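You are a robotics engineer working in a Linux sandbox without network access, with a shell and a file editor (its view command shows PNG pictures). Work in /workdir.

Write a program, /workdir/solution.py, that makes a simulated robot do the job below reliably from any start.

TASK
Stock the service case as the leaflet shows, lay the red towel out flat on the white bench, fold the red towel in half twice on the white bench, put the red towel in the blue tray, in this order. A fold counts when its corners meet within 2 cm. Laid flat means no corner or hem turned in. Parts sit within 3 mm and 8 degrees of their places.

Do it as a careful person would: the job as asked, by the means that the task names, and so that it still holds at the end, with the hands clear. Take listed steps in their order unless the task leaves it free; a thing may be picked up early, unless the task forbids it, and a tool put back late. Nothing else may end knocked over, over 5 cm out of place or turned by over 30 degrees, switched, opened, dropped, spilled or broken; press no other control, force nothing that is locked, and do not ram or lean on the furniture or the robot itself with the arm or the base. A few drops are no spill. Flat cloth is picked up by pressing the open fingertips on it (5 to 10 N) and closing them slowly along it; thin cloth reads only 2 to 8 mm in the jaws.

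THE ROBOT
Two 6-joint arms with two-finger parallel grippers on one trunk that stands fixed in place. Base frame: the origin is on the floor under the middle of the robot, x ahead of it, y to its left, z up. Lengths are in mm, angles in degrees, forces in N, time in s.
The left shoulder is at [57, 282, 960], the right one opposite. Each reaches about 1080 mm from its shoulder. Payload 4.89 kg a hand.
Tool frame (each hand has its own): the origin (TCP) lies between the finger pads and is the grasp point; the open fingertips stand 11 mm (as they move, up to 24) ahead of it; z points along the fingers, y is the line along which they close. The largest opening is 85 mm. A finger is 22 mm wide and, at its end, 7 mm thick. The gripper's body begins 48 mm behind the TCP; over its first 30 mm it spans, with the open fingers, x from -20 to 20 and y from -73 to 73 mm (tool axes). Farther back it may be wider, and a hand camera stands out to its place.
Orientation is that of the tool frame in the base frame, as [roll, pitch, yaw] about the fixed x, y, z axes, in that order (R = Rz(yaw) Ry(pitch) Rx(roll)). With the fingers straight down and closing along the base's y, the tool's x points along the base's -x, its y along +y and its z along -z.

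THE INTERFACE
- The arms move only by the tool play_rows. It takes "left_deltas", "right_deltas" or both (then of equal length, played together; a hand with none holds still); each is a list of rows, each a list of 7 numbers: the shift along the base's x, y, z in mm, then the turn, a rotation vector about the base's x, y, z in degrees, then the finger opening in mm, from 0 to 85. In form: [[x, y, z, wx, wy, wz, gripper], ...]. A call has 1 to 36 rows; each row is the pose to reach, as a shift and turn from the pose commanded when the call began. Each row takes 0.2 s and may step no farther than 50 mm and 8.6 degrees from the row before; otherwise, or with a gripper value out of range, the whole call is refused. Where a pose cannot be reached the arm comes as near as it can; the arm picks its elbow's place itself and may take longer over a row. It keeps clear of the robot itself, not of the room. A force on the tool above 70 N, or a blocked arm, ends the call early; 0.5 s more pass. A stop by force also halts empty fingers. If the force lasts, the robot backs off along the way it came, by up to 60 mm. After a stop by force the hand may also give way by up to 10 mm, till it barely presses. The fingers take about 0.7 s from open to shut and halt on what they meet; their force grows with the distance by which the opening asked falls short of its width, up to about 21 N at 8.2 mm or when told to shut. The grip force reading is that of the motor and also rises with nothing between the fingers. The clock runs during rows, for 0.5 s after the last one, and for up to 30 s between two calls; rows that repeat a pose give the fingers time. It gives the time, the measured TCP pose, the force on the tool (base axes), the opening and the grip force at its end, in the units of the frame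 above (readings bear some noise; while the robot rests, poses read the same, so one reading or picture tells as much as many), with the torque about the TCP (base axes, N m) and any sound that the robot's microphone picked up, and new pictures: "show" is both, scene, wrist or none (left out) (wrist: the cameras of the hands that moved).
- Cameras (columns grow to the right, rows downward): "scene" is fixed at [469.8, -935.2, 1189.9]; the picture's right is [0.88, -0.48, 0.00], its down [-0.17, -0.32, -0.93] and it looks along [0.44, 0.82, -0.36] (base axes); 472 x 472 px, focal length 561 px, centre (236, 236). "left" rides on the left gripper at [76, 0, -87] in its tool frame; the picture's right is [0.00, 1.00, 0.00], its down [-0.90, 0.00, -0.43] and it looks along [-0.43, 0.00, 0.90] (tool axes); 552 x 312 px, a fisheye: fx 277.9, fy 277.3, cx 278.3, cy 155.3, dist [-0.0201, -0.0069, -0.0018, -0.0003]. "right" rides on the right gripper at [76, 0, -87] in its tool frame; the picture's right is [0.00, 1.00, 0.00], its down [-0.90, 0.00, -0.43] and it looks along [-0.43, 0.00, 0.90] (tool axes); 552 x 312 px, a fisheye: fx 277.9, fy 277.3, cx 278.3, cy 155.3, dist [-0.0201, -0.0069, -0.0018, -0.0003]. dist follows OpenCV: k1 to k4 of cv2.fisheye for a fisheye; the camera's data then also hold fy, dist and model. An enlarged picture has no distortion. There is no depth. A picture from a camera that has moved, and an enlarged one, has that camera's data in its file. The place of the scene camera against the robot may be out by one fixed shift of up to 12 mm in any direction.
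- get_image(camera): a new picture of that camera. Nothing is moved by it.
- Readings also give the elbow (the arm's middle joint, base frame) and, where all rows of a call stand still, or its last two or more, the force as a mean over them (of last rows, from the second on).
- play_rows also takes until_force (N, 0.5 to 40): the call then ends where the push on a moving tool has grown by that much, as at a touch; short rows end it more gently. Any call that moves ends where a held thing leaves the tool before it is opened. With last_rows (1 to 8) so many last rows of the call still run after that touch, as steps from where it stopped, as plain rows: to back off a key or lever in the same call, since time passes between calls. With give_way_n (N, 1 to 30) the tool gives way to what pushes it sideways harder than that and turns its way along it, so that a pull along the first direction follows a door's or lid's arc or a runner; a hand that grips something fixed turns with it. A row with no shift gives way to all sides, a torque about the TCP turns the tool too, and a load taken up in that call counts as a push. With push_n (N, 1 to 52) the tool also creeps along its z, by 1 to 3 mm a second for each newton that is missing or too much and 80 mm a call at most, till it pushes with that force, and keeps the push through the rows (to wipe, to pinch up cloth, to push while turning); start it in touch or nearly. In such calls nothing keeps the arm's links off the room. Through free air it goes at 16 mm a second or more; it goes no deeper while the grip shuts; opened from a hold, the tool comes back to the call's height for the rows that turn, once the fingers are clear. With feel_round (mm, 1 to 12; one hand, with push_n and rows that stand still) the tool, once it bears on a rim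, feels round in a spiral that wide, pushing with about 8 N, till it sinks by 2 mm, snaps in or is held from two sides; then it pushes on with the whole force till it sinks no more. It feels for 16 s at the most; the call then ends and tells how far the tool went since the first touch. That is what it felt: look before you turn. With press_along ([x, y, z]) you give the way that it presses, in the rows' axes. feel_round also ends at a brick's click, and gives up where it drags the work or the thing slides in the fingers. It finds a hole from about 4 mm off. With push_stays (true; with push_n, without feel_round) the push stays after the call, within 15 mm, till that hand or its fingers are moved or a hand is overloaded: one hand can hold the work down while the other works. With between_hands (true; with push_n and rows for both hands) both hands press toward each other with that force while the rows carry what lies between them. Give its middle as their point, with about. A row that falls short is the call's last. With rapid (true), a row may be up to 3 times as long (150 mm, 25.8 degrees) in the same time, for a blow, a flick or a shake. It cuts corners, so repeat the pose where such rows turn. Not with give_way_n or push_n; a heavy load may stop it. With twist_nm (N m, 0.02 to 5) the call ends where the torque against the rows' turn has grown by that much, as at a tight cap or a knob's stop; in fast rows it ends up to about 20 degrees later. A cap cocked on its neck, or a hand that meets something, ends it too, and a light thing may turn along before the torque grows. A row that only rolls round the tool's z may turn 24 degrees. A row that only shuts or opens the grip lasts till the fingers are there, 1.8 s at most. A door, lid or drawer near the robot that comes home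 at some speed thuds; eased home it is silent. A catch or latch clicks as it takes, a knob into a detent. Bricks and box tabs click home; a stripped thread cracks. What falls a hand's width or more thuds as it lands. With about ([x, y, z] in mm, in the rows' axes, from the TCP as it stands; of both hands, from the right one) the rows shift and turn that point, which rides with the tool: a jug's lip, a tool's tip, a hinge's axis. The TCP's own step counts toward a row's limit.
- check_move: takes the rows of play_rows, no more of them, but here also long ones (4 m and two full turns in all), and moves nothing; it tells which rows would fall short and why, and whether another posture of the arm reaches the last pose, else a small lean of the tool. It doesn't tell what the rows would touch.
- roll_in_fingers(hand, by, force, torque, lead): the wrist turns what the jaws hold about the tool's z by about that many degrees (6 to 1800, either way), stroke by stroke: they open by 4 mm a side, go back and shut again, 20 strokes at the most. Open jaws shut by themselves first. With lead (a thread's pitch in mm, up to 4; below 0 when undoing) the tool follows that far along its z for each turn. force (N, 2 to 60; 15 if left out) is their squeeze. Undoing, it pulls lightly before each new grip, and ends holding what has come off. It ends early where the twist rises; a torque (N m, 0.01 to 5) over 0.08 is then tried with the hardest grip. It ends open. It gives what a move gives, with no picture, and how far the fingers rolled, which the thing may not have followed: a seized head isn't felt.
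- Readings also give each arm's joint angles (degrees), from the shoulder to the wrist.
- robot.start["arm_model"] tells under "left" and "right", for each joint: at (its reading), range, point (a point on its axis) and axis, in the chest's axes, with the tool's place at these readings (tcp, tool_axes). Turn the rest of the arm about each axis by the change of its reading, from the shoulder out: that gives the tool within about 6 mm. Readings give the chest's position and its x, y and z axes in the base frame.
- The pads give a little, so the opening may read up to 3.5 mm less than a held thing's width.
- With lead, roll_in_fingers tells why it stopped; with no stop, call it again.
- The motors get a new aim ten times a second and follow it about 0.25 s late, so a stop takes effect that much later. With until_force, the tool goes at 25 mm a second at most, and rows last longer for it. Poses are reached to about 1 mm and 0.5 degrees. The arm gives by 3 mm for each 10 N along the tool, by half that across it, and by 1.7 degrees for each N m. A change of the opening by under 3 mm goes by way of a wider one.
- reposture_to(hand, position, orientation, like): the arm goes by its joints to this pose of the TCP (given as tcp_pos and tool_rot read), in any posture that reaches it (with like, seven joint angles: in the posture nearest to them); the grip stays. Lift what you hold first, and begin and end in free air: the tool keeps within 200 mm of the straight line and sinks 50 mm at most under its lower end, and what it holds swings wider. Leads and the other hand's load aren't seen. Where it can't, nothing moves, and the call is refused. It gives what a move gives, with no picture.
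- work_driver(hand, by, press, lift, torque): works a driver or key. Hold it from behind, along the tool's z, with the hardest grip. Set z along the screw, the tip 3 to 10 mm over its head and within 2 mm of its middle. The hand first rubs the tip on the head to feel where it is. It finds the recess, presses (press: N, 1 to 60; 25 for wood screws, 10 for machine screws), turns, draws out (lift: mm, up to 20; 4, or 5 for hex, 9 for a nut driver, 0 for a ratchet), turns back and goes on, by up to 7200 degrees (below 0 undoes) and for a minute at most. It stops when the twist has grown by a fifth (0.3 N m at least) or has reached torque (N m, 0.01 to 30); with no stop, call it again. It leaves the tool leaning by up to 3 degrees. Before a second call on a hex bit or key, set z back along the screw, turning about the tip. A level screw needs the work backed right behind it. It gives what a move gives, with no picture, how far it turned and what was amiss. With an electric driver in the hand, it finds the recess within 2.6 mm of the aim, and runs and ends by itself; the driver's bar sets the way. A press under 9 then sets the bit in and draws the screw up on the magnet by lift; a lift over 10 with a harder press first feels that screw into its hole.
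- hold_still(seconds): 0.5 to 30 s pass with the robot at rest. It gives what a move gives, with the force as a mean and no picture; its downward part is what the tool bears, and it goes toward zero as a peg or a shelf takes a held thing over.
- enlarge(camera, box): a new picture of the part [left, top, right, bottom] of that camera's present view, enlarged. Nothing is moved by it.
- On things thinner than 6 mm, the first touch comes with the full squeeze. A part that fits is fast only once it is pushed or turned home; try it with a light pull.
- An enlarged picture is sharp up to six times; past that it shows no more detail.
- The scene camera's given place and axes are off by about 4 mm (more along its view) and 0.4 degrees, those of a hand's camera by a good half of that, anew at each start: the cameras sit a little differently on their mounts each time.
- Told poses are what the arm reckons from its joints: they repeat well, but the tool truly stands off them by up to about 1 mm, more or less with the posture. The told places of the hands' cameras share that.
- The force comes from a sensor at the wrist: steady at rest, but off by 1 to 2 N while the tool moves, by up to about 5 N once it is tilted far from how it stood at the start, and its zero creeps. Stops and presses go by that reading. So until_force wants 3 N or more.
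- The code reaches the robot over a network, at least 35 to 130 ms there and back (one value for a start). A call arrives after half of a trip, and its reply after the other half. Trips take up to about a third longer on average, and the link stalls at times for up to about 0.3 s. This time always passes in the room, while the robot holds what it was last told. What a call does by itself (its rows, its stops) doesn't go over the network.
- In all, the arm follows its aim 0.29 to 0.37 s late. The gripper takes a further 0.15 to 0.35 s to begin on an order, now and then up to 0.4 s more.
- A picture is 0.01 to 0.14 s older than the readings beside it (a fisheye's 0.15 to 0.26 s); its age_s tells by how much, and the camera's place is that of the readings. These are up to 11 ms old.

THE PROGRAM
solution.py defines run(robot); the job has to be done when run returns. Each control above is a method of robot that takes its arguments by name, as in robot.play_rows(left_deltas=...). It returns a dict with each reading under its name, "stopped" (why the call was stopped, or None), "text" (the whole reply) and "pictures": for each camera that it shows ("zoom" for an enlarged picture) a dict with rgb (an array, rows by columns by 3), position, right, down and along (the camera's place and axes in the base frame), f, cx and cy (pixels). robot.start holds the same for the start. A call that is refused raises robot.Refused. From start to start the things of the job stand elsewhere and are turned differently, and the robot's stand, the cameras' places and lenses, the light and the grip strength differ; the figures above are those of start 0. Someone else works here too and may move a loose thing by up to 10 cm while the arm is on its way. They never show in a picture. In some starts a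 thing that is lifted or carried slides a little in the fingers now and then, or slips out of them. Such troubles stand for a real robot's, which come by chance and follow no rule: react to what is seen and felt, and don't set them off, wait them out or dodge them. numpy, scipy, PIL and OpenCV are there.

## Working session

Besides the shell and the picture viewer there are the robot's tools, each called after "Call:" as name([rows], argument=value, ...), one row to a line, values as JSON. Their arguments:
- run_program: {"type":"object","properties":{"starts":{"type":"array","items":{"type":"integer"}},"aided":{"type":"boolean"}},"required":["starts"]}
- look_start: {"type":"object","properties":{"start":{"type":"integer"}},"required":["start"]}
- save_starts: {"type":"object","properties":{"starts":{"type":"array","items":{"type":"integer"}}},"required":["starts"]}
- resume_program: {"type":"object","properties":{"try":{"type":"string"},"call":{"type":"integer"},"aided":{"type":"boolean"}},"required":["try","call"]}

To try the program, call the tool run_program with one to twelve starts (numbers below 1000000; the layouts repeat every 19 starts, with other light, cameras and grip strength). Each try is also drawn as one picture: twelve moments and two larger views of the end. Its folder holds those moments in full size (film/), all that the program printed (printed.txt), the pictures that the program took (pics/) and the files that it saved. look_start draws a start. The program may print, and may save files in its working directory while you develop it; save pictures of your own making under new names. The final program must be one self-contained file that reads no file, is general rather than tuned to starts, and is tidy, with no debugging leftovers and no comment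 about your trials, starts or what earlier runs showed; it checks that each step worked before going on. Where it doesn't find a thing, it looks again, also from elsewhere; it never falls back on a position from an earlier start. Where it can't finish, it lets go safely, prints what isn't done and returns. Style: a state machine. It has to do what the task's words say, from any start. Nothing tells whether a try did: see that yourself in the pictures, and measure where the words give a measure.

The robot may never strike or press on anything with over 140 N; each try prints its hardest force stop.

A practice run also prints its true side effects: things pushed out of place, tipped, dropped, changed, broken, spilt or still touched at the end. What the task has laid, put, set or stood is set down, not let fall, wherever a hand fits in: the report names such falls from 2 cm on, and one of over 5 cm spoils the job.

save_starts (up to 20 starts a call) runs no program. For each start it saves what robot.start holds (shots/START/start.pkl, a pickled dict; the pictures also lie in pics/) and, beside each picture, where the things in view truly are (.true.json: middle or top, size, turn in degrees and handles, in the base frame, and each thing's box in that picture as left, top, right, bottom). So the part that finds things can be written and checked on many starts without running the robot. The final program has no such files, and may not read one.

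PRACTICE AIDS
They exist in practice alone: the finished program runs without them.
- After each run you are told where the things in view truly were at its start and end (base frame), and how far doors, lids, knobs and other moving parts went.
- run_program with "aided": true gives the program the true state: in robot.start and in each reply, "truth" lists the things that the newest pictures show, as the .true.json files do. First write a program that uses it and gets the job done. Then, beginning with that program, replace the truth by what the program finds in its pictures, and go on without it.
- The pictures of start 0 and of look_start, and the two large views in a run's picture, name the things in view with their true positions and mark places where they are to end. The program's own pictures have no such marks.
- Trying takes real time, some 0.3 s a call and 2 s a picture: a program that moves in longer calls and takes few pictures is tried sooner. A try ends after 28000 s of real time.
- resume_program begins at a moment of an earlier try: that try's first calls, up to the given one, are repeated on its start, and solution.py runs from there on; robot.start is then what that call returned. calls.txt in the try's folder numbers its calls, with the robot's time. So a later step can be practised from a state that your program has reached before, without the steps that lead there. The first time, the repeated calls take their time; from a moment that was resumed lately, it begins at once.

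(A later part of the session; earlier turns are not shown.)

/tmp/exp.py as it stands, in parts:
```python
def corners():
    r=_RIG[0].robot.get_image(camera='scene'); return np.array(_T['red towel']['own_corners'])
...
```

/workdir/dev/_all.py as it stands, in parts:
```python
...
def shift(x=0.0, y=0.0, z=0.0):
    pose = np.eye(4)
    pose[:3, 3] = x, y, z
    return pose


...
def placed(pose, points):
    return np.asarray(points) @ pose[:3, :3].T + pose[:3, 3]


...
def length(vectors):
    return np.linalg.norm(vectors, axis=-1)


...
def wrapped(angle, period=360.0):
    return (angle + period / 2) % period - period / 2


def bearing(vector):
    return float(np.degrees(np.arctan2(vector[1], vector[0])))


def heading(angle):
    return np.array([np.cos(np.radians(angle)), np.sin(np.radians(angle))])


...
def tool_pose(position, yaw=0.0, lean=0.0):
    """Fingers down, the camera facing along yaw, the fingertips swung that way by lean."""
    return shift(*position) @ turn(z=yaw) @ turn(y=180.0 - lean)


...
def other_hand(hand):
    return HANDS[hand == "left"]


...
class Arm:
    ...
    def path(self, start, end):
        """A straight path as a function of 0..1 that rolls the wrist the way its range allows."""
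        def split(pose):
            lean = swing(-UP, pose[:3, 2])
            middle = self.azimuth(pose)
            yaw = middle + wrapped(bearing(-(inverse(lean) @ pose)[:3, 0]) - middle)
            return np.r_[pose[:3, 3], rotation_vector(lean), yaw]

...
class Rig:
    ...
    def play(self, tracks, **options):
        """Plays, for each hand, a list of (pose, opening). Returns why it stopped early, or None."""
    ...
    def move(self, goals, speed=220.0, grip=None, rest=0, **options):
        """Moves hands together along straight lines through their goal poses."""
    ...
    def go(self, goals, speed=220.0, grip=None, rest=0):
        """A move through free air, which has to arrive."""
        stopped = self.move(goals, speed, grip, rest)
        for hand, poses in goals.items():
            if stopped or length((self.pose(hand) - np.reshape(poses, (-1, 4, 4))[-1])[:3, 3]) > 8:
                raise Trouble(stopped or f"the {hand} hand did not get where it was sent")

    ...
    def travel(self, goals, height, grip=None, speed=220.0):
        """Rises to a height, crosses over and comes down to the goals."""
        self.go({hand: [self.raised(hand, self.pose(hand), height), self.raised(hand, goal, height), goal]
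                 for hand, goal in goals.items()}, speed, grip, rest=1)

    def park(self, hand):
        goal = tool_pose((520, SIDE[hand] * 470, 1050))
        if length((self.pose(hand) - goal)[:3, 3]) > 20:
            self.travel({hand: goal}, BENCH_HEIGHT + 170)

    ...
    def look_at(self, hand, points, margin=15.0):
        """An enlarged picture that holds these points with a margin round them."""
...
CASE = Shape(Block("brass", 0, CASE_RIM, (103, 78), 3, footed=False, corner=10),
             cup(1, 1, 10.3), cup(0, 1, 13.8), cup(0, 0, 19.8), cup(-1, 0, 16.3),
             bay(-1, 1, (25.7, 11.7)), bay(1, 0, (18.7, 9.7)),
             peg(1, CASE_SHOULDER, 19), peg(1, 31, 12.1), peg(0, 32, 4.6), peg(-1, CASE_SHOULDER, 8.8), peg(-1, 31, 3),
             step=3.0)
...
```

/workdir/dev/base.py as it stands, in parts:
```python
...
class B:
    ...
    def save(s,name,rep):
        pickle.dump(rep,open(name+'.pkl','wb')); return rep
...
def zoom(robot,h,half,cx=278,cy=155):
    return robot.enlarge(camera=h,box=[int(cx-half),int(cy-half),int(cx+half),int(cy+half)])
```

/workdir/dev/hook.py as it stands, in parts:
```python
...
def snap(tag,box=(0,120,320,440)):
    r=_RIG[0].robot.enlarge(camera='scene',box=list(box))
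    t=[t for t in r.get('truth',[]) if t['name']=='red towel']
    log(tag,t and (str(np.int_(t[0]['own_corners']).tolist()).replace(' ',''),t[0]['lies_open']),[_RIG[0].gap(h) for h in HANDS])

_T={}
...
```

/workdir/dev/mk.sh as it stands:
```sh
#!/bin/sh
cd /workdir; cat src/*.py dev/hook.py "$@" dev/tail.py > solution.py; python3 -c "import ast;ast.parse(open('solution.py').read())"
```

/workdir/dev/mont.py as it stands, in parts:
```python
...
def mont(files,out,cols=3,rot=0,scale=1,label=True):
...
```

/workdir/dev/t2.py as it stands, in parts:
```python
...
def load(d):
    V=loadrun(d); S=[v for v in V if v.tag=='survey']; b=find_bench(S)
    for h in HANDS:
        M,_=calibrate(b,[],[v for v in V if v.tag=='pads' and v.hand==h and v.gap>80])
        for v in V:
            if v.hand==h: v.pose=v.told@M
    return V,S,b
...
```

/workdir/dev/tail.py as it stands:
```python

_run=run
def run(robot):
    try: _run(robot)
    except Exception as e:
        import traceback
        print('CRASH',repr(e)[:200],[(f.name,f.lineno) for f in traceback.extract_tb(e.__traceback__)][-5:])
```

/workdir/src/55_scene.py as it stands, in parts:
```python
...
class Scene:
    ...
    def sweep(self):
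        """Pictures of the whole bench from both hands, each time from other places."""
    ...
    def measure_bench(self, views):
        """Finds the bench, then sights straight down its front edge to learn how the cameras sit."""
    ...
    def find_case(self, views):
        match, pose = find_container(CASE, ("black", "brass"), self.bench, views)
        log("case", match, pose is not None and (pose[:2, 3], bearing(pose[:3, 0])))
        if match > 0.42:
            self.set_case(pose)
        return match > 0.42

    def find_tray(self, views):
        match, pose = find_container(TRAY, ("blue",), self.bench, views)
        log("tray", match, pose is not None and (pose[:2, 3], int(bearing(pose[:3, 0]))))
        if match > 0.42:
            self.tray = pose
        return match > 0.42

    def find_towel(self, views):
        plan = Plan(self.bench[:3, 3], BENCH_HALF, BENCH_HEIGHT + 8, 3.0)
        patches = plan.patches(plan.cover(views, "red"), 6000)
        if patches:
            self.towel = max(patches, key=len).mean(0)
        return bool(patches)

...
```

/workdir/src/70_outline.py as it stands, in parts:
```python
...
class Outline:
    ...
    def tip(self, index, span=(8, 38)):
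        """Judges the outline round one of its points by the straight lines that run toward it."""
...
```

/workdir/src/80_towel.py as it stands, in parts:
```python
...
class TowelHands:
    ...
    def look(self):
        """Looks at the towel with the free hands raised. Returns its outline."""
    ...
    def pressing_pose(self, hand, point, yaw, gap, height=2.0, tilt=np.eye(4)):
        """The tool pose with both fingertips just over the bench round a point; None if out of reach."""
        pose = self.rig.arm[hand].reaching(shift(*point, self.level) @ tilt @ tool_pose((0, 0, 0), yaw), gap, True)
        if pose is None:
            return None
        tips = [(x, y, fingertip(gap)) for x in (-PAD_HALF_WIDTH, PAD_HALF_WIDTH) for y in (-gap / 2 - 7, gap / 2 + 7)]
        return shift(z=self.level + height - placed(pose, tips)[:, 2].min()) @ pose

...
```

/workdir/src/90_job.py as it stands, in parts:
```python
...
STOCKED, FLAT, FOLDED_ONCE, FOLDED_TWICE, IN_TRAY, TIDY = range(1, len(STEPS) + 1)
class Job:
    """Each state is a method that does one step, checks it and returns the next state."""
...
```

View /workdir/runs/045_start107/film.png

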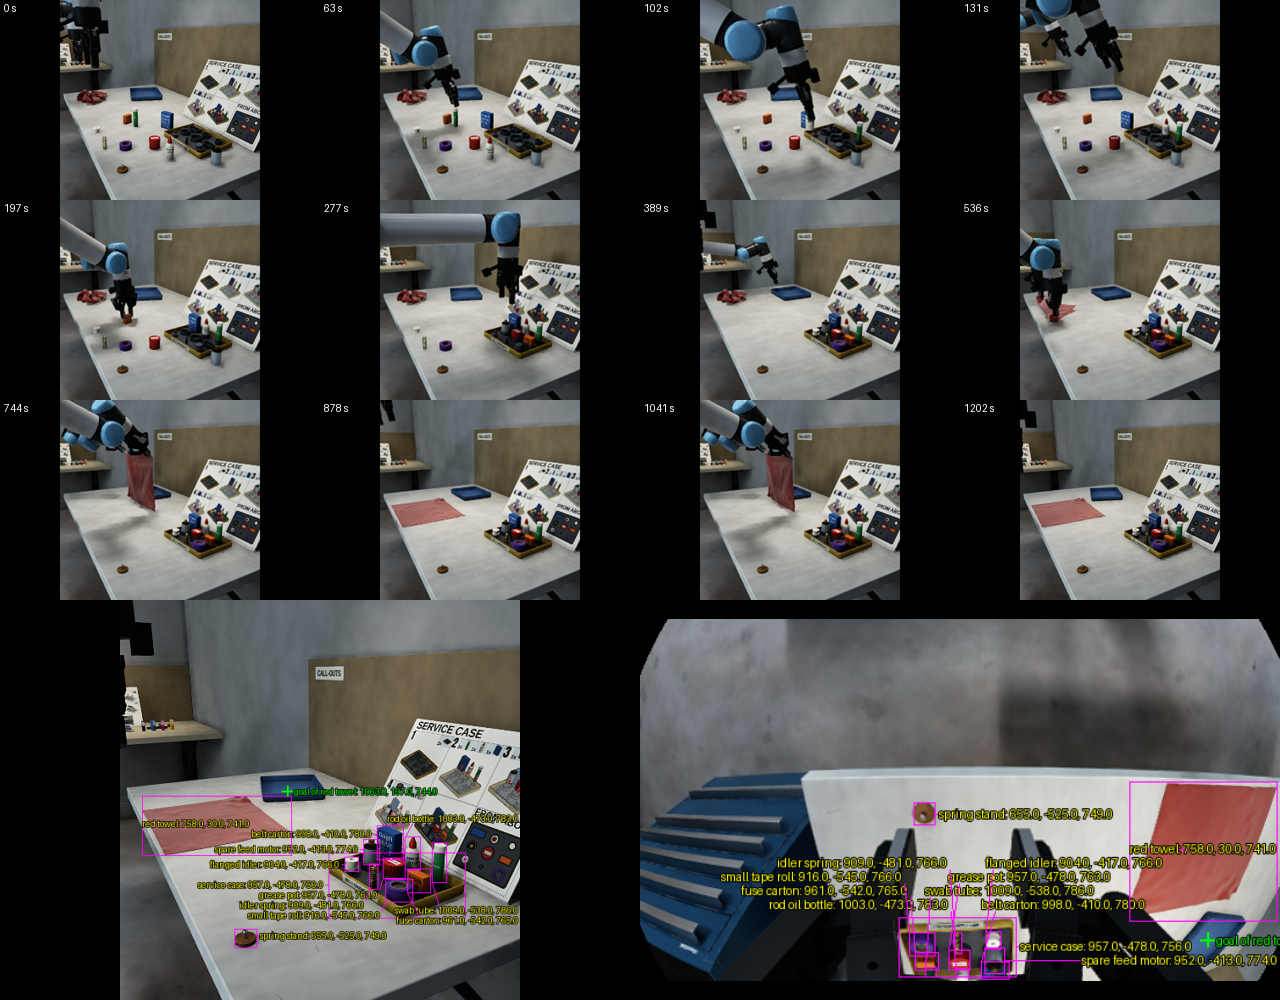

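```bash
cd /workdir; ls runs/045_start107; ls runs/045_start107/pics | grep png | tail -70 | tr '\n' ' '; cat dev/mont.py; cat dev/lib.py; head -5 runs/045_start107/calls.txt
```

```text
calls.txt
film
film.png
pics
printed.txt
solution.py
432_zoom.png 439_zoom.png 440_zoom.png 451_zoom.png 452_zoom.png 455_zoom.png 457_zoom.png 458_zoom.png 465_zoom.png 466_zoom.png 475_zoom.png 476_zoom.png 480_zoom.png 482_zoom.png 483_zoom.png 489_zoom.png 490_zoom.png 500_zoom.png 501_zoom.png 504_zoom.png 506_zoom.png 507_zoom.png 514_zoom.png 515_zoom.png 524_zoom.png 525_zoom.png 528_zoom.png 531_zoom.png 532_zoom.png 538_zoom.png 539_zoom.png 549_zoom.png 550_zoom.png 553_zoom.png 555_zoom.png 556_zoom.png 562_zoom.png 563_zoom.png 573_zoom.png 574_zoom.png 577_zoom.png 579_zoom.png 580_zoom.png 586_zoom.png 587_zoom.png 597_zoom.png 598_zoom.png 601_zoom.png 603_zoom.png 604_zoom.png 610_zoom.png 611_zoom.png 621_zoom.png 622_zoom.png 625_zoom.png 627_zoom.png 628_zoom.png 634_zoom.png 635_zoom.png 645_zoom.png 646_zoom.png 649_zoom.png 651_zoom.png 652_zoom.png 658_zoom.png 659_zoom.png 669_zoom.png 670_zoom.png 673_zoom.png 681_zoom.png import sys
from PIL import Image, ImageDraw
def mont(files,out,cols=3,rot=0,scale=1,label=True):
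    ims=[Image.open(f).convert('RGB').rotate(rot) if isinstance(f,str) else Image.fromarray(f) for f in files]
    ims=[i.resize((int(i.width*scale),int(i.height*scale)),Image.LANCZOS) for i in ims]
    w=max(i.width for i in ims);h=max(i.height for i in ims)
    W=Image.new('RGB',(w*min(cols,len(ims)),h*((len(ims)+cols-1)//cols)))
    for k,i in enumerate(ims):
        W.paste(i,(k%cols*w,k//cols*h))
        if label and isinstance(files[k],str): ImageDraw.Draw(W).text((k%cols*w+3,k//cols*h+3),'/'.join(files[k].split('/')[-3:]).replace('pics/',''),fill=(255,255,0))
    W.save(out)
if __name__=='__main__':
    import argparse
    p=argparse.ArgumentParser();p.add_argument('f',nargs='+');p.add_argument('-o',default='/workdir/v/m.png');p.add_argument('-c',type=int,default=3);p.add_argument('-r',type=int,default=0);p.add_argument('-s',type=float,default=1)
    a=p.parse_args();mont(a.f,a.o,a.c,a.r,a.s)
import glob,json,sys,os,pickle
sys.path.insert(0,'/workdir/dev')
exec(compile(''.join(open(f).read() for f in sorted(glob.glob('/workdir/src/*.py'))),'/workdir/dev/_all.py','exec'))
open('/workdir/dev/_all.py','w').write(''.join(open(f).read() for f in sorted(glob.glob('/workdir/src/*.py'))))
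from PIL import Image
from mont import mont
np.set_printoptions(precision=2,suppress=True,linewidth=170)
TOOLCAM=shift(76,0,-87); TOOLCAM[:3,:3]=np.array([[0,1,0],[-.9026,0,-.4305],[-.4305,0,.9026]]).T
def loadview(f,gap=85,mount=np.eye(4),balance=(1,1,1)):
    c=json.load(open(f[:-3]+'json')); c['rgb']=np.array(Image.open(f).convert('RGB'))
    v=View(c,None,camera_pose(c)@inverse(TOOLCAM),gap,TOOLCAM,mount,balance); v.file=f; return v
def draw(v,items,scale=1,gamma=.8,others=(),crop=None):
    im=cv2.resize((255*np.clip(v.rgb/255.,0,1)**gamma).astype(np.uint8),None,fx=scale,fy=scale,interpolation=cv2.INTER_CUBIC)
    for shape,pose in items:
        for u in v.project(placed(pose,v.outline(shape,pose,others)[0])):
            x,y=np.round((u+.5)*scale-.5).astype(int); im[y:y+1+(scale>1.4),x:x+1+(scale>1.4)]=(0,255,255)
    return np.ascontiguousarray(im[::-1,::-1])
def loadrun(d,sel=None):
    Z=sorted(glob.glob(d+'/pics/*zoom.png'),key=lambda f:int(f.split('/')[-1].split('_')[0])); out=[]
    S=json.load(open(d+'/pics/000_scene.json'))['position'] if os.path.exists(d+'/pics/000_scene.json') else None; Z=[f for f in Z for p in [json.load(open(f[:-3]+'json'))['position']] if (length(np.subtract(p,S))>5 if S else p[1]>-800)]; Z=Z[len(Z)-len(open(d+'/views.jsonl').readlines()):]
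    for l,f in zip(open(d+'/views.jsonl'),Z):
        m=json.loads(l)
        if sel and not sel(m): continue
        v=loadview(f,m['gap'],np.array(m['err']),m['bal']); v.tool=np.array(m['tool']); v.told=v.tool@np.array(m.get('mount',TOOLCAM)); v.pose=v.told@np.array(m['err']); v.m=m; v.tag=m['tag']; v.hand=m['hand']; v.n=m['n']; out.append(v)
    return out
def truth(s):
    T={}
    for f in glob.glob(f'/workdir/shots/{s%19}/pics/*.true.json'):
        for t in json.load(open(f))['things']: T[t['name']]=t
    return T
def tpose(t): return shift(*(t.get('centre') or t['top'])[:2],740)@turn(z=t['yaw'])

def log(*a): print(*[round(float(x),2) if isinstance(x,(float,np.floating)) else x for x in a])
def true_error(*a): return ''
def true_hold(*a): return ''
def survey(d):
    """Scene and survey views of a logged run."""
    d=glob.glob('runs/'+d+'*')[0]; M=[json.loads(l) for l in open(d+'/views.jsonl')]
    V=loadrun(d,lambda m:m['n']<36); S=V[:24]; b=find_bench(S); sc=Scene(None); ex=[]
    for h in HANDS:
        C=[v for v in V[24:] if v.hand==h]; E,x=calibrate(b,C[0::2],C[1::2]); ex.append(x)
        for v in S:
            if v.hand==h: v.pose=v.told@E
    sc.bench=shift(x=np.mean(ex))@b; sc.edge=sc.bench[0,3]-345
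    return sc,S
1 1.9 s play_rows
2 2.0 s enlarge
3 2.0 s enlarge
4 2.1 s enlarge
5 2.2 s enlarge
```

```bash
cd /workdir; P=runs/045_start107/pics; ls $P | grep png | tail -95 | head -26 | tr '\n' ' '; python3 dev/mont.py $P/439_zoom.png $P/440_zoom.png $P/457_zoom.png $P/458_zoom.png $P/651_zoom.png $P/652_zoom.png -c 3 -r 180; python3 -c "
from PIL import Image; print(Image.open('v/m.png').size)"
```

```text
285_zoom.png 288_zoom.png 289_zoom.png 291_zoom.png 292_zoom.png 300_zoom.png 301_zoom.png 303_zoom.png 308_zoom.png 311_zoom.png 314_zoom.png 315_zoom.png 317_zoom.png 318_zoom.png 326_zoom.png 327_zoom.png 330_zoom.png 339_zoom.png 341_zoom.png 342_zoom.png 356_zoom.png 362_zoom.png 386_zoom.png 410_zoom.png 431_zoom.png 432_zoom.png (1656, 1104)
```

View /workdir/v/m.png

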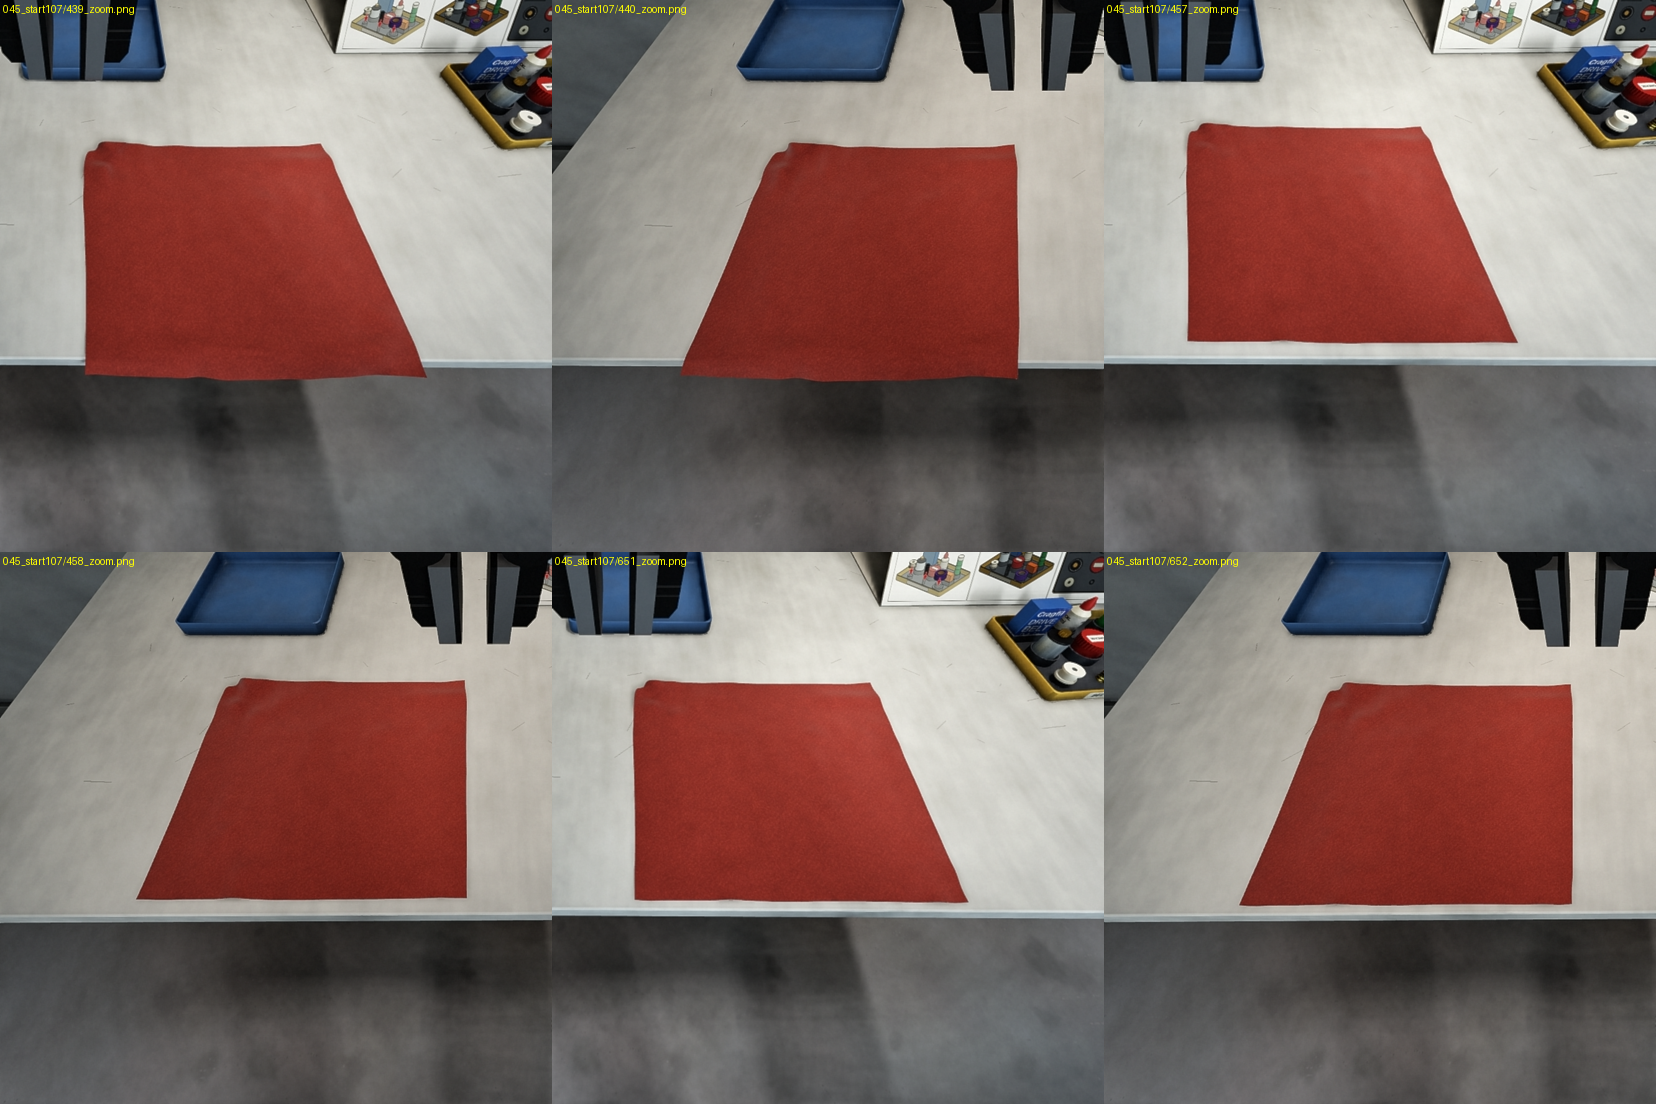

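```bash
cd /workdir; P=runs/045_start107/pics; python3 - <<'EOF'
from PIL import Image
import numpy as np
P='/workdir/runs/045_start107/pics/'
ims=[]
for f,(x,y) in (('439',(95,155)),('440',(235,155)),('651',(92,140)),('652',(235,143))):
    im=Image.open(P+f+'_zoom.png').convert('RGB').rotate(180).crop((x-30,y-22,x+40,y+48)).resize((350,350),Image.BICUBIC)
    a=np.array(im).astype(float); g=np.clip((a.mean(-1)-55)*5,0,255); ims.append(np.vstack([a,np.dstack([g]*3)]))
Image.fromarray(np.uint8(np.hstack(ims))).save('/workdir/v/m.png')
EOF
cat dev/res.sh dev/resume.py dev/e9.py dev/e10.py dev/towel_only.py dev/folds.py
```

```text
#!/bin/sh
# res.sh run call [state]
cd /workdir; echo "
def run(robot):
    job,state=resume_job(robot,'$1',$2,'$3' or None); job.run(state)" > /tmp/res.py; dev/mk.sh /tmp/res.py

_MODEL={'left': {'at': [0.96, 18.25, 0.0, 91.82, 110.01, 90.0, 1.01], 'range': [[-170.0, 170.0], [-95.0, 112.0], [0.0, 0.0], [2.0, 164.0], [-66.0, 273.0], [-170.0, 170.0], [-175.0, 175.0]], 'point': [[60.0, 420.0, 0.0], [57.7, 282.0, 0.0], [57.7, 282.0, 0.0], [192.9, 410.8, 403.6], [561.1, 404.6, 269.2], [559.0, 277.6, 269.2], [658.9, 276.0, 169.1]], 'axis': [[0.0, 0.0, -1.0], [0.0167, 0.9999, 0.0], [0.0, 0.0, 0.0], [0.0167, 0.9999, 0.0], [-0.0167, -0.9999, 0.0], [0.9999, -0.0167, -0.001], [0.001, -0.0001, 1.0]], 'slides': [False, False, False, False, False, False, False], 'tcp': [658.7, 276.0, 27.0], 'tool_axes': [[-1.0, -0.0009, 0.001], [-0.0009, 1.0, 0.0001], [-0.001, 0.0001, -1.0]]}, 'right': {'at': [9.05, 20.06, 0.0, 79.81, 99.88, 89.98, 9.02], 'range': [[-170.0, 170.0], [-95.0, 112.0], [0.0, 0.0], [2.0, 164.0], [-66.0, 273.0], [-170.0, 170.0], [-175.0, 175.0]], 'point': [[60.0, -420.0, 0.0], [38.3, -283.7, 0.0], [38.3, -283.7, 0.0], [202.9, -390.2, 399.2], [584.3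, -329.4, 332.1], [564.3, -204.0, 332.1], [663.1, -188.2, 232.1]], 'axis': [[0.0, 0.0, 1.0], [-0.1573, 0.9876, 0.0], [0.0, 0.0, 0.0], [-0.1573, 0.9876, 0.0], [0.1573, -0.9876, 0.0], [-0.9876, -0.1573, -0.0003], [0.0002, 0.0004, -1.0]], 'slides': [False, False, False, False, False, False, False], 'tcp': [663.1, -188.2, 90.0], 'tool_axes': [[-1.0, -0.0006, -0.0002], [-0.0006, 1.0, 0.0004], [0.0002, 0.0004, -1.0]]}}
_init=Rig.__init__
def _resumed(self,robot):
    st=robot.start
    if len(st.get('pictures',{}))<3 or 'arm_model' not in st:
        st.update(robot.play_rows(left_deltas=[[0,0,0,0,0,0,85]],right_deltas=[[0,0,0,0,0,0,85]],show='both')); st['arm_model']=_MODEL
    _init(self,robot)
Rig.__init__=_resumed
def run(robot):
    global PINCH_GAP,PINCH_ALONG,PINCH_ASIDE
    job,state=resume_job(robot,'038_start15',176); sp=job.spreader; rig=job.rig; job.scene.room=lambda *a:99
    for P in [(40,22,7),(34,20,8),(46,16,7),(28,16,9),(36,12,9)]:
        PINCH_GAP,PINCH_ALONG,PINCH_ASIDE=map(float,P); out=[]
        for hand in HANDS:
            for hem in (1,-1):
                rig.robot.get_image(camera='scene'); C=np.array(_T['red towel']['own_corners']); near=np.argsort(C[:,0])[:2]; i=near[np.argmax(SIDE[hand]*C[near,1])]
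                inward=bearing(unit(C[i-1,:2]-C[i,:2])+unit(C[(i+1)%4,:2]-C[i,:2]))
                p=sp.plan_pinch(hand,Tip(C[i,:2],inward,0,1),hem)
                if p is None: out.append('noplan'); continue
                try:
                    sp.pinch(*p); g=rig.gap(hand); a=rig.pose(hand)
                    rig.go({hand:shift(*(40*heading(inward)),110)@a},speed=120); g2=rig.gap(hand); rig.go({hand:shift(*(-15*heading(inward)))@a},speed=120)
                except Trouble as t: g=g2=rig.gap(hand)
                out.append((int(i),hem,int(C[i,2]),g,g2)); sp.let_go([hand])
        print(P,out)
def run(robot):
    job,state=resume_job(robot,'038_start14',140); sp=job.spreader; rig=job.rig; sp.span=195
    def at(z=STRETCH_HEIGHT,x=110): return [(sp.edge + x, sp.scene.lane, z, 0, 0)]
    def shake():
        rows=[[x,0,z,0,0,0,0] for x,z in [(0,70),(0,70),(0,-10),(0,-10)]*2+[(70,0),(70,0),(-70,0),(-70,0)]*2+[(0,0)]*8]
        rig.reading=rig.robot.play_rows(left_deltas=rows,right_deltas=rows,rapid=True)
    for yaw in (-20,-50,-80,-110,-135,-60,0):
        if yaw=='s': shake()
        else:
            sp.hold_apart(195,15); sp.holds['left']=tool_pose((0,195/2,0),yaw); sp.carry(at(),rest=4)
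        snap('stretched',(20,90,220,290))
def _make(job):
    sc=job.scene; ymax=max(p.pose[1,3] for p in sc.parts if p.pose is not None); _mr=Job.make_room
    class L(Scene):
        lane=property(lambda s:s.__dict__['lane'],lambda s,v:s.__dict__.__setitem__('lane',max(v,ymax+235)))
    sc.__class__=L
    return job.make_room
def run(robot):
    job=Job(robot); job.survey(); state=_make(job)
    for n,v in LIMITS.items(): job.rules[getattr(job,n)]=(v,job.rules[getattr(job,n)][1])
    job.rig.park=(lambda p:lambda h:None if h in job.scene.towel_holds else p(h))(job.rig.park)
    try: job.run(state)
    except Trouble as t: print(t)
import sys,glob,re,numpy as np,ast
for d in sorted(glob.glob('/workdir/runs/'+sys.argv[1]+'*'),key=lambda d:int(d.split('start')[1])):
    out=[]; o=''
    for l in open(d+'/log.txt'):
        w=l.split()
        if w[2]=='outline': o=[np.int_(np.round(np.array(x.split(),float))).tolist() for x in re.findall(r'\[(.*?)\]',l)[:3]]; out[-1]+=str([o[0],max(o[1]),max(o[2])]).replace(' ','')
        if w[2] in('folded','flat','end') and "'[[" in l:
            C=np.array(ast.literal_eval(l.split("'")[1])); D=np.sort([np.linalg.norm(C[i]-C[j]) for i in range(4) for j in range(i)]); D=D[D<80]
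            out.append('%s %s %s'%(w[2],np.int_(D[-2:]).tolist() if len(D) else (C[:,2]-741).tolist(),''))
    print(d.split('start')[1],' | '.join(out))
```

View /workdir/v/m.png

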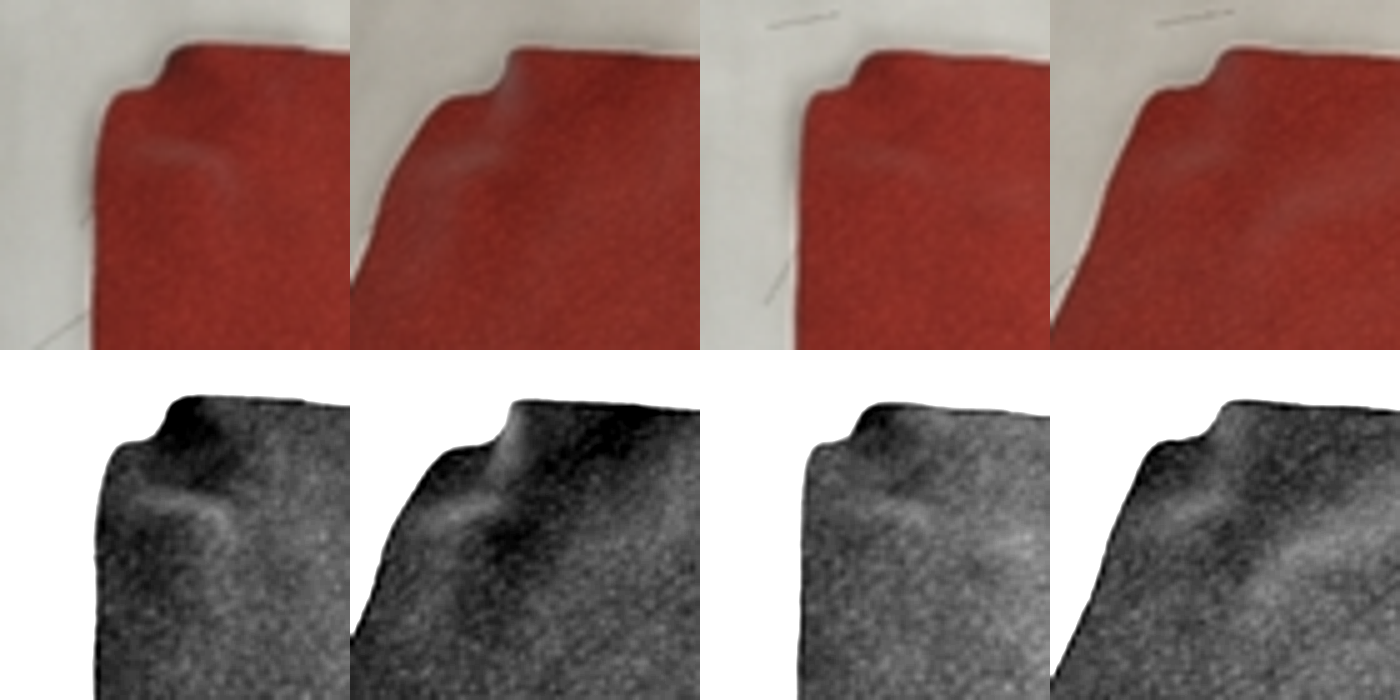

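```bash
cd /workdir && for r in 041 042 043 044; do echo == $r; python3 dev/folds.py $r 2>&1 | tail -12; done; grep -n "" runs/045_start107/calls.txt | sed -n '425,462p' | cut -d: -f2 | tr '\n' ';'
```

```text
== 041
14 
== 042
2 
3 
7 
10 
11 
12 
14 
15 
== 043
2 
3 flat [2, 7, 2, 5] [[291,346,295,352],5,2]
7 flat [9, 6, 0, 8] [[288,342,283,348],11,1]
10 flat [8, 4, 0, 3] [[294,344,291,354],8,3]
11 flat [3, 1, 0, 2] [[351,286,350,292],10,1]
12 flat [6, 0, 1, 0] [[292,344,290,350],6,2]
14 flat [0, 3, 0, 3] [[353,288,352,292],7,3]
15 
== 044
4 flat [0, 4, 0, 3] [[292,346,294,353],6,2] | folded [2, 7] [[144,356,143,350],4,0] | folded [11, 15] [[179,140,179,144],6,0] | end [14, 16] 
9 flat [0, 1, 0, 9] [[350,280,349,286],9,2] | folded [3, 10] [[168,295,170,290],2,0] | folded [7, 9] [[143,173,146,176],5,2] | end [8, 9] 
13 flat [0, 0, 0, 0] [[350,284,348,292],10,1] | folded [2, 6] [[176,292,170,291],3,2] | folded [10, 12] [[143,172,148,173],4,0] | end [8, 11] 
16 flat [3, 3, 1, 15] [[352,284,353,293],9,3] | folded [8, 8] [[174,294,170,294],4,2] | folded [9, 10] [[144,174,145,174],3,0] | end [11, 12] 
17 flat [2, 2, 4, 7] [[354,290,353,292],6,3] | folded [4, 7] [[170,294,175,292],3,0] | folded [10, 12] [[144,173,148,175],4,1] | end [8, 9] 
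18 flat [3, 1, 0, 3] [[293,348,293,350],6,2] | folded [2, 5] [[145,354,142,348],2,2] | folded [8, 11] [[180,140,178,144],5,0] | end [12, 14] 
425 677.7 s play_rows;426 685.5 s play_rows;427 692.6 s play_rows;428 694.2 s play_rows;429 695.5 s play_rows;430 700.5 s play_rows;431 700.5 s enlarge;432 700.7 s enlarge;433 703.5 s play_rows;434 707.6 s play_rows;435 707.6 s enlarge;436 711.3 s play_rows;437 711.3 s enlarge;438 711.4 s enlarge;439 715.5 s play_rows;440 717.5 s play_rows;441 721.4 s play_rows;442 722.4 s play_rows;443 725.6 s play_rows;444 725.7 s enlarge;445 725.8 s enlarge;446 731.1 s play_rows;447 733.3 s play_rows;448 736.2 s play_rows;449 744.0 s play_rows;450 751.1 s play_rows;451 752.7 s play_rows;452 753.9 s play_rows;453 759.1 s play_rows;454 759.1 s enlarge;455 759.2 s enlarge;456 762.1 s play_rows;457 766.1 s play_rows;458 766.2 s enlarge;459 770.5 s play_rows;460 770.5 s enlarge;461 770.6 s enlarge;462 774.9 s play_rows;
```

```bash
cd /workdir && cat > dev/fresh.py <<'EOF'
def fresh_job(robot, run):
    """A Job at a resumed moment of a run that left no states."""
    import os
    start=_pk.load(open('/workdir/shots/%s/start.pkl'%run.split('start')[1],'rb')); now=dict(robot.start)
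    robot.start.update(start); job=Job(robot); rig=job.rig; rig.reading=now; sc=job.scene
    f='/workdir/runs/%s/fresh.pkl'%run
    if os.path.exists(f):
        a,b=_pk.load(open(f,'rb')); sc.__dict__.update(a); rig.mount_error=b
    else:
        views=sc.sweep(); sc.measure_bench(views); sc.find_case(views); sc.find_tray(views); sc.find_towel(views)
        sc.lane=max(placed(sc.case,CASE.points)[:,1].max()+205,30)
        _pk.dump(({k:getattr(sc,k) for k in 'bench case tray edge towel lane'.split()},rig.mount_error),open('fresh.pkl','wb'))
    for p in sc.parts: p.seated,p.pose=True,sc.case@shift(*p.seat)
    job.progress=STOCKED
    return job
def corner_state(job,tag=''):
    o=job.folder.look(); C=np.array(_T['red towel']['own_corners'])
    C=np.array([C[length(C[:,:2]-c).argmin()] for c in o.corners])
    print(tag,'blunt',np.array([o.tip(i,(22,70)).blunt for i in o.corner_indices]),'z',C[:,2]-741,'true sides',length(np.roll(C,-1,0)-C),_T['red towel']['lies_open'])
    return o
def closeup(job,hand,point):
    rig=job.rig; rig.travel({hand:tool_pose((point[0]-40,point[1],860),0,10)},860,85.); rig.look_at(hand,np.append(point,745),35)
EOF
cat > dev/e11.py <<'EOF'
def run(robot):
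    job=fresh_job(robot,'045_start107'); f=job.folder; rig=job.rig
    o=corner_state(job,'start'); c=o.corners[2]
    closeup(job,'left',c); snap('c',(20,200,140,320))
EOF
dev/mk.sh dev/fresh.py dev/e11.py
```

```text
(no output)
```

Call:
save_starts(starts=[107,109])

```text
shots/107: start.pkl, pics/000_scene.true.json, pics/000_right.true.json, pics/000_left.true.json
shots/109: start.pkl, pics/000_scene.true.json, pics/000_right.true.json, pics/000_left.true.json
```

Call:
resume_program(try="045_start107", call=461, aided=true)

```text
start 107: the program ran to its end; ended at 815 s after 51 calls; force stops 0; side effects: none; picture: runs/047_start107/film.png
truly, at the start (base frame, mm): service case middle [957.0, -478.0, 756.0], turned -85.0 degrees; belt carton middle [924.0, -320.0, 775.0], turned -69.0 degrees; rod oil bottle middle [809.0, -532.0, 778.0], turned -21.0 degrees; swab tube middle [815.0, -240.0, 781.0], turned -80.0 degrees; spare feed motor middle [919.0, -624.0, 769.0], turned 142.0 degrees; grease pot middle [800.0, -446.0, 758.0], turned 163.0 degrees; fuse carton middle [796.0, -189.0, 760.0], turned 20.0 degrees; flanged idler middle [653.0, -220.0, 749.0], turned 30.0 degrees; idler spring middle [645.0, -370.0, 761.0], turned 107.0 degrees; small tape roll middle [709.0, -404.0, 749.0], turned -169.0 degrees; red towel middle [746.0, 271.0, 759.0], its own corners [[718.0, 309.0, 742.0], [683.0, 166.0, 741.0], [751.0, 178.0, 763.0], [823.0, 382.0, 741.0]], 28% lying open; white bench top [945.0, -100.0, 740.0], turned -90.0 degrees; blue tray top [1062.0, 197.0, 744.0], turned -109.0 degrees; spring stand middle [655.0, -525.0, 749.0], turned 0.0 degrees
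truly, at the end (base frame, mm): service case middle [957.0, -478.0, 756.0], turned -85.0 degrees; belt carton middle [998.0, -410.0, 780.0], turned -86.0 degrees; rod oil bottle middle [1003.0, -473.0, 783.0], turned -25.0 degrees; swab tube middle [1009.0, -538.0, 786.0], turned -87.0 degrees; spare feed motor middle [952.0, -413.0, 774.0], turned 152.0 degrees; grease pot middle [957.0, -478.0, 763.0], turned 95.0 degrees; fuse carton middle [961.0, -542.0, 765.0], turned 95.0 degrees; flanged idler middle [904.0, -417.0, 766.0], turned 34.0 degrees; idler spring middle [909.0, -481.0, 766.0], turned 99.0 degrees; small tape roll middle [916.0, -545.0, 766.0], turned -164.0 degrees; red towel middle [757.0, 30.0, 741.0], its own corners [[906.0, -143.0, 741.0], [889.0, 191.0, 741.0], [609.0, 207.0, 741.0], [611.0, -150.0, 743.0]], 99% lying open; white bench top [945.0, -100.0, 740.0], turned -90.0 degrees; blue tray top [1099.0, 197.0, 744.0], turned -90.0 degrees; blue tray middle [1099.0, 197.0, 755.0], turned -90.0 degrees
start blunt [ 1.5  3.9 17.5  2. ] z [2. 0. 0. 0.] true sides [295.1 334.4 280.5 357. ] 0.99
```

```bash
cd /workdir && cp runs/047_start107/fresh.pkl runs/045_start107/ && cat > dev/last.sh <<'EOF'
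#!/bin/sh
# last.sh run count [scale] : montage of the last zoom pictures
cd /workdir; python3 dev/mont.py $(ls runs/$1*/pics/*zoom.png | sort -V | tail -$2) -c ${4:-3} -s ${3:-1}
EOF
chmod +x dev/last.sh; dev/last.sh 047 2
```

```text
(no output)
```

View /workdir/v/m.png

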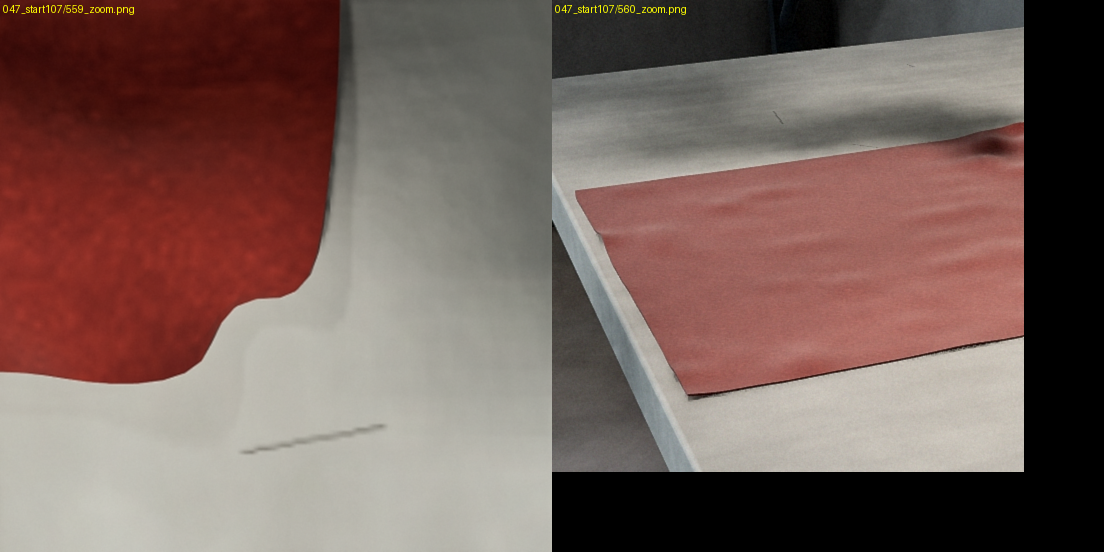

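```bash
cd /workdir && cat > dev/e11.py <<'EOF'
def roll_press(job,o,k,start,inward,gap=0.0,force=3,then=0):
    f,rig=job.folder,job.rig; hand='left' if k>=2 else 'right'
    d=heading(o.yaw+45+90*k); P=o.points; a,b=heading(o.yaw+90*k+180),heading(o.yaw+90*k+270)
    near=P[length(P-o.corners[k])<90]; c=a*(near@a).max()+b*(near@b).max()
    def pose(s,h):
        for yaw in (bearing(d)+90,bearing(d)-90):
            if abs(wrapped(yaw))<90: return f.pressing_pose(hand,c+s*d,wrapped(yaw),gap,h)
    rig.park(other_hand(hand)); rig.travel({hand:pose(start,22)},870,gap)
    rig.move({hand:pose(start+inward,2)},speed=15,until_force=6); rig.look_at(hand,np.append(c+20*d,745),35)
    if force: rig.play({hand:[(shift(*(d*s))@rig.pose(hand),gap) for s in [0]*4+list(np.linspace(0,then,6))]},push_n=force)
    rig.go({hand:shift(z=40)@rig.pose(hand)},speed=60,rest=2); rig.look_at(hand,np.append(c+20*d,745),35)
def run(robot):
    job=fresh_job(robot,'045_start107'); f=job.folder; rig=job.rig
    o=corner_state(job,'start')
    for a in ((22,0),(10,22),(10,30)):
        roll_press(job,o,2,*a); o=corner_state(job,a)
        if o.tip(o.corner_indices[2],(22,70)).blunt<6: break
EOF
dev/mk.sh dev/fresh.py dev/e11.py
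```

```text
(no output)
```

Call:
resume_program(try="045_start107", call=461, aided=true)

```text
start 107: the program ran to its end; ended at 825 s after 33 calls; force stops 0; side effects: none; picture: runs/048_start107/film.png
truly, at the start (base frame, mm): service case middle [957.0, -478.0, 756.0], turned -85.0 degrees; belt carton middle [924.0, -320.0, 775.0], turned -69.0 degrees; rod oil bottle middle [809.0, -532.0, 778.0], turned -21.0 degrees; swab tube middle [815.0, -240.0, 781.0], turned -80.0 degrees; spare feed motor middle [919.0, -624.0, 769.0], turned 142.0 degrees; grease pot middle [800.0, -446.0, 758.0], turned 163.0 degrees; fuse carton middle [796.0, -189.0, 760.0], turned 20.0 degrees; flanged idler middle [653.0, -220.0, 749.0], turned 30.0 degrees; idler spring middle [645.0, -370.0, 761.0], turned 107.0 degrees; small tape roll middle [709.0, -404.0, 749.0], turned -169.0 degrees; red towel middle [746.0, 271.0, 759.0], its own corners [[718.0, 309.0, 742.0], [683.0, 166.0, 741.0], [751.0, 178.0, 763.0], [823.0, 382.0, 741.0]], 28% lying open; white bench top [945.0, -100.0, 740.0], turned -90.0 degrees; blue tray top [1062.0, 197.0, 744.0], turned -109.0 degrees; spring stand middle [655.0, -525.0, 749.0], turned 0.0 degrees
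truly, at the end (base frame, mm): service case middle [957.0, -478.0, 756.0], turned -85.0 degrees; belt carton middle [998.0, -410.0, 780.0], turned -86.0 degrees; rod oil bottle middle [1003.0, -473.0, 783.0], turned -25.0 degrees; swab tube middle [1009.0, -538.0, 786.0], turned -87.0 degrees; spare feed motor middle [952.0, -413.0, 774.0], turned 152.0 degrees; grease pot middle [957.0, -478.0, 763.0], turned 95.0 degrees; fuse carton middle [961.0, -542.0, 765.0], turned 95.0 degrees; flanged idler middle [904.0, -417.0, 766.0], turned 34.0 degrees; idler spring middle [909.0, -481.0, 766.0], turned 99.0 degrees; small tape roll middle [916.0, -545.0, 766.0], turned -164.0 degrees; red towel middle [757.0, 30.0, 741.0], its own corners [[906.0, -143.0, 741.0], [888.0, 192.0, 741.0], [609.0, 207.0, 741.0], [611.0, -150.0, 743.0]], 99% lying open; white bench top [945.0, -100.0, 740.0], turned -90.0 degrees; blue tray top [1099.0, 197.0, 744.0], turned -90.0 degrees
start blunt [ 1.1  2.7 18.5  2. ] z [2. 0. 0. 0.] true sides [295.1 334.4 280.5 357. ] 0.99
(22, 0) blunt [ 1.1  4.8 17.3  2.8] z [2. 0. 0. 0.] true sides [295.1 334.5 279.5 357. ] 0.99
(10, 22) blunt [ 0.9  3.5 16.9  2.8] z [2. 0. 0. 0.] true sides [295.1 335.4 280.4 357. ] 0.99
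(10, 30) blunt [ 1.3  4.  11.3  1.8] z [2. 0. 0. 0.] true sides [295.1 335.5 279.4 357. ] 0.99
```

```bash
cd /workdir && dev/last.sh 048 12 0.6 4
```

```text
(no output)
```

View /workdir/v/m.png

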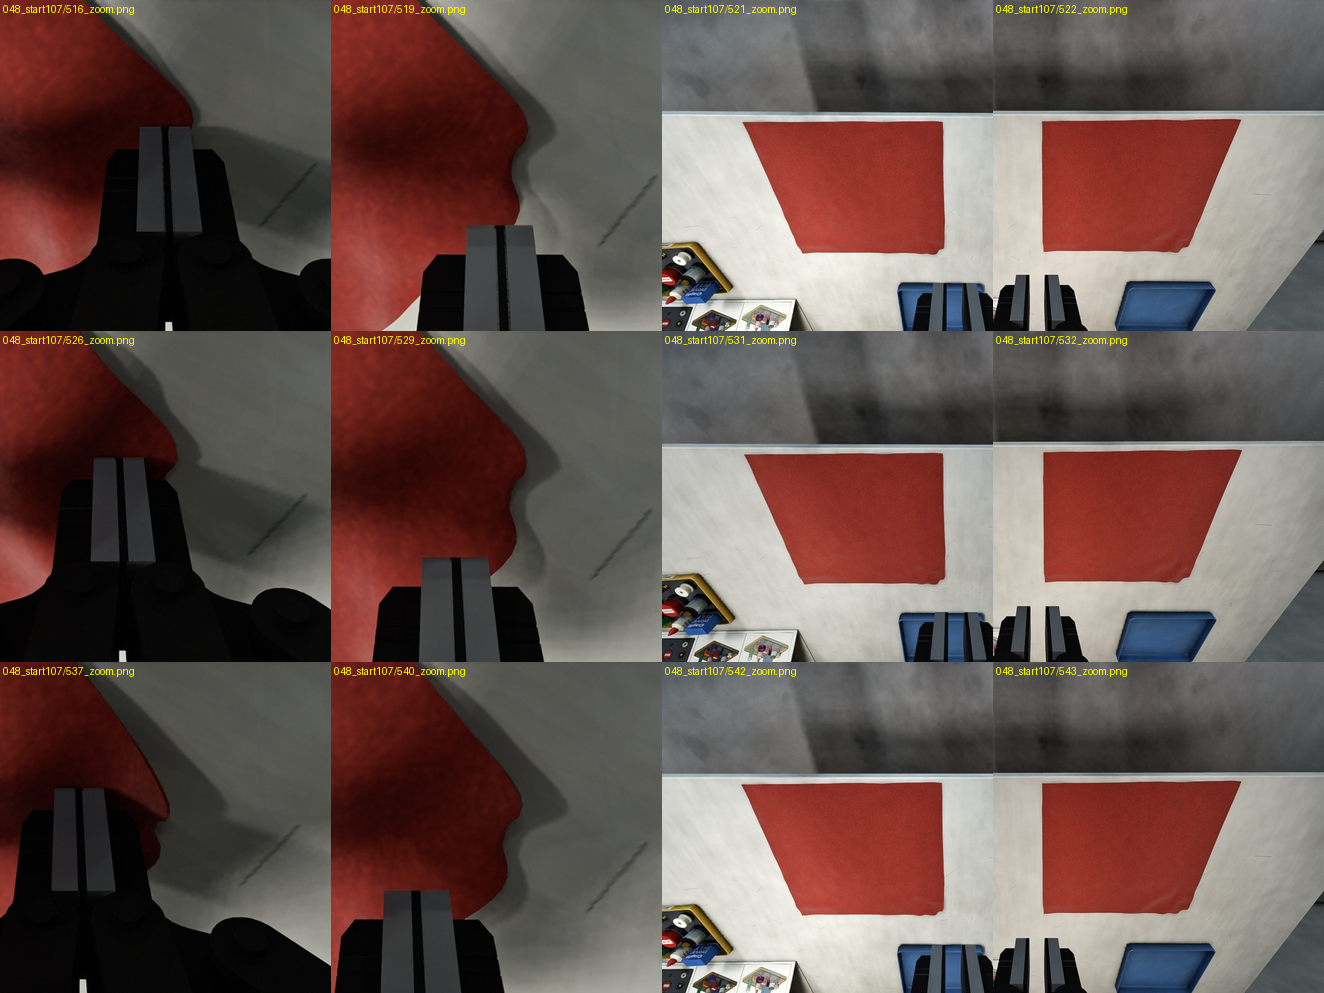

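```bash
cd /workdir && cat > dev/e11.py <<'EOF'
def rub(job,o,k,start,across,gaps,then=0,force=4):
    f,rig=job.folder,job.rig; hand='left' if k>=2 else 'right'
    d=heading(o.yaw+45+90*k); P=o.points; a,b=heading(o.yaw+90*k+180),heading(o.yaw+90*k+270)
    near=P[length(P-o.corners[k])<90]; c=a*(near@a).max()+b*(near@b).max()
    def pose(s,h): return f.pressing_pose(hand,c+s*d,wrapped(bearing(d)+90-across,180),gaps[0],h)
    rig.park(other_hand(hand)); rig.travel({hand:pose(start,22)},870,gaps[0])
    rig.move({hand:pose(start,2)},speed=15,until_force=6); rig.look_at(hand,np.append(c+20*d,745),35)
    rig.play({hand:[(shift(*(d*s*then))@rig.pose(hand),gaps[0]+s*(gaps[1]-gaps[0])) for s in [0]*5+list(np.linspace(0,1,8))+[1,1]]},push_n=force); rig.look_at(hand,np.append(c+20*d,745),35)
    rig.go({hand:shift(z=40)@rig.pose(hand)},speed=60,rest=2); rig.look_at(hand,np.append(c+20*d,745),35)
def run(robot):
    job=fresh_job(robot,'045_start107'); f=job.folder; rig=job.rig
    o=corner_state(job,'start')
    for a in ((20,90,(14.,40.)),(20,0,(0.,0.),20,6),(20,90,(20.,20.),20,6)):
        rub(job,o,2,*a); o=corner_state(job,a)
        if o.tip(o.corner_indices[2],(22,70)).blunt<6: break
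EOF
dev/mk.sh dev/fresh.py dev/e11.py
```

```text
(no output)
```

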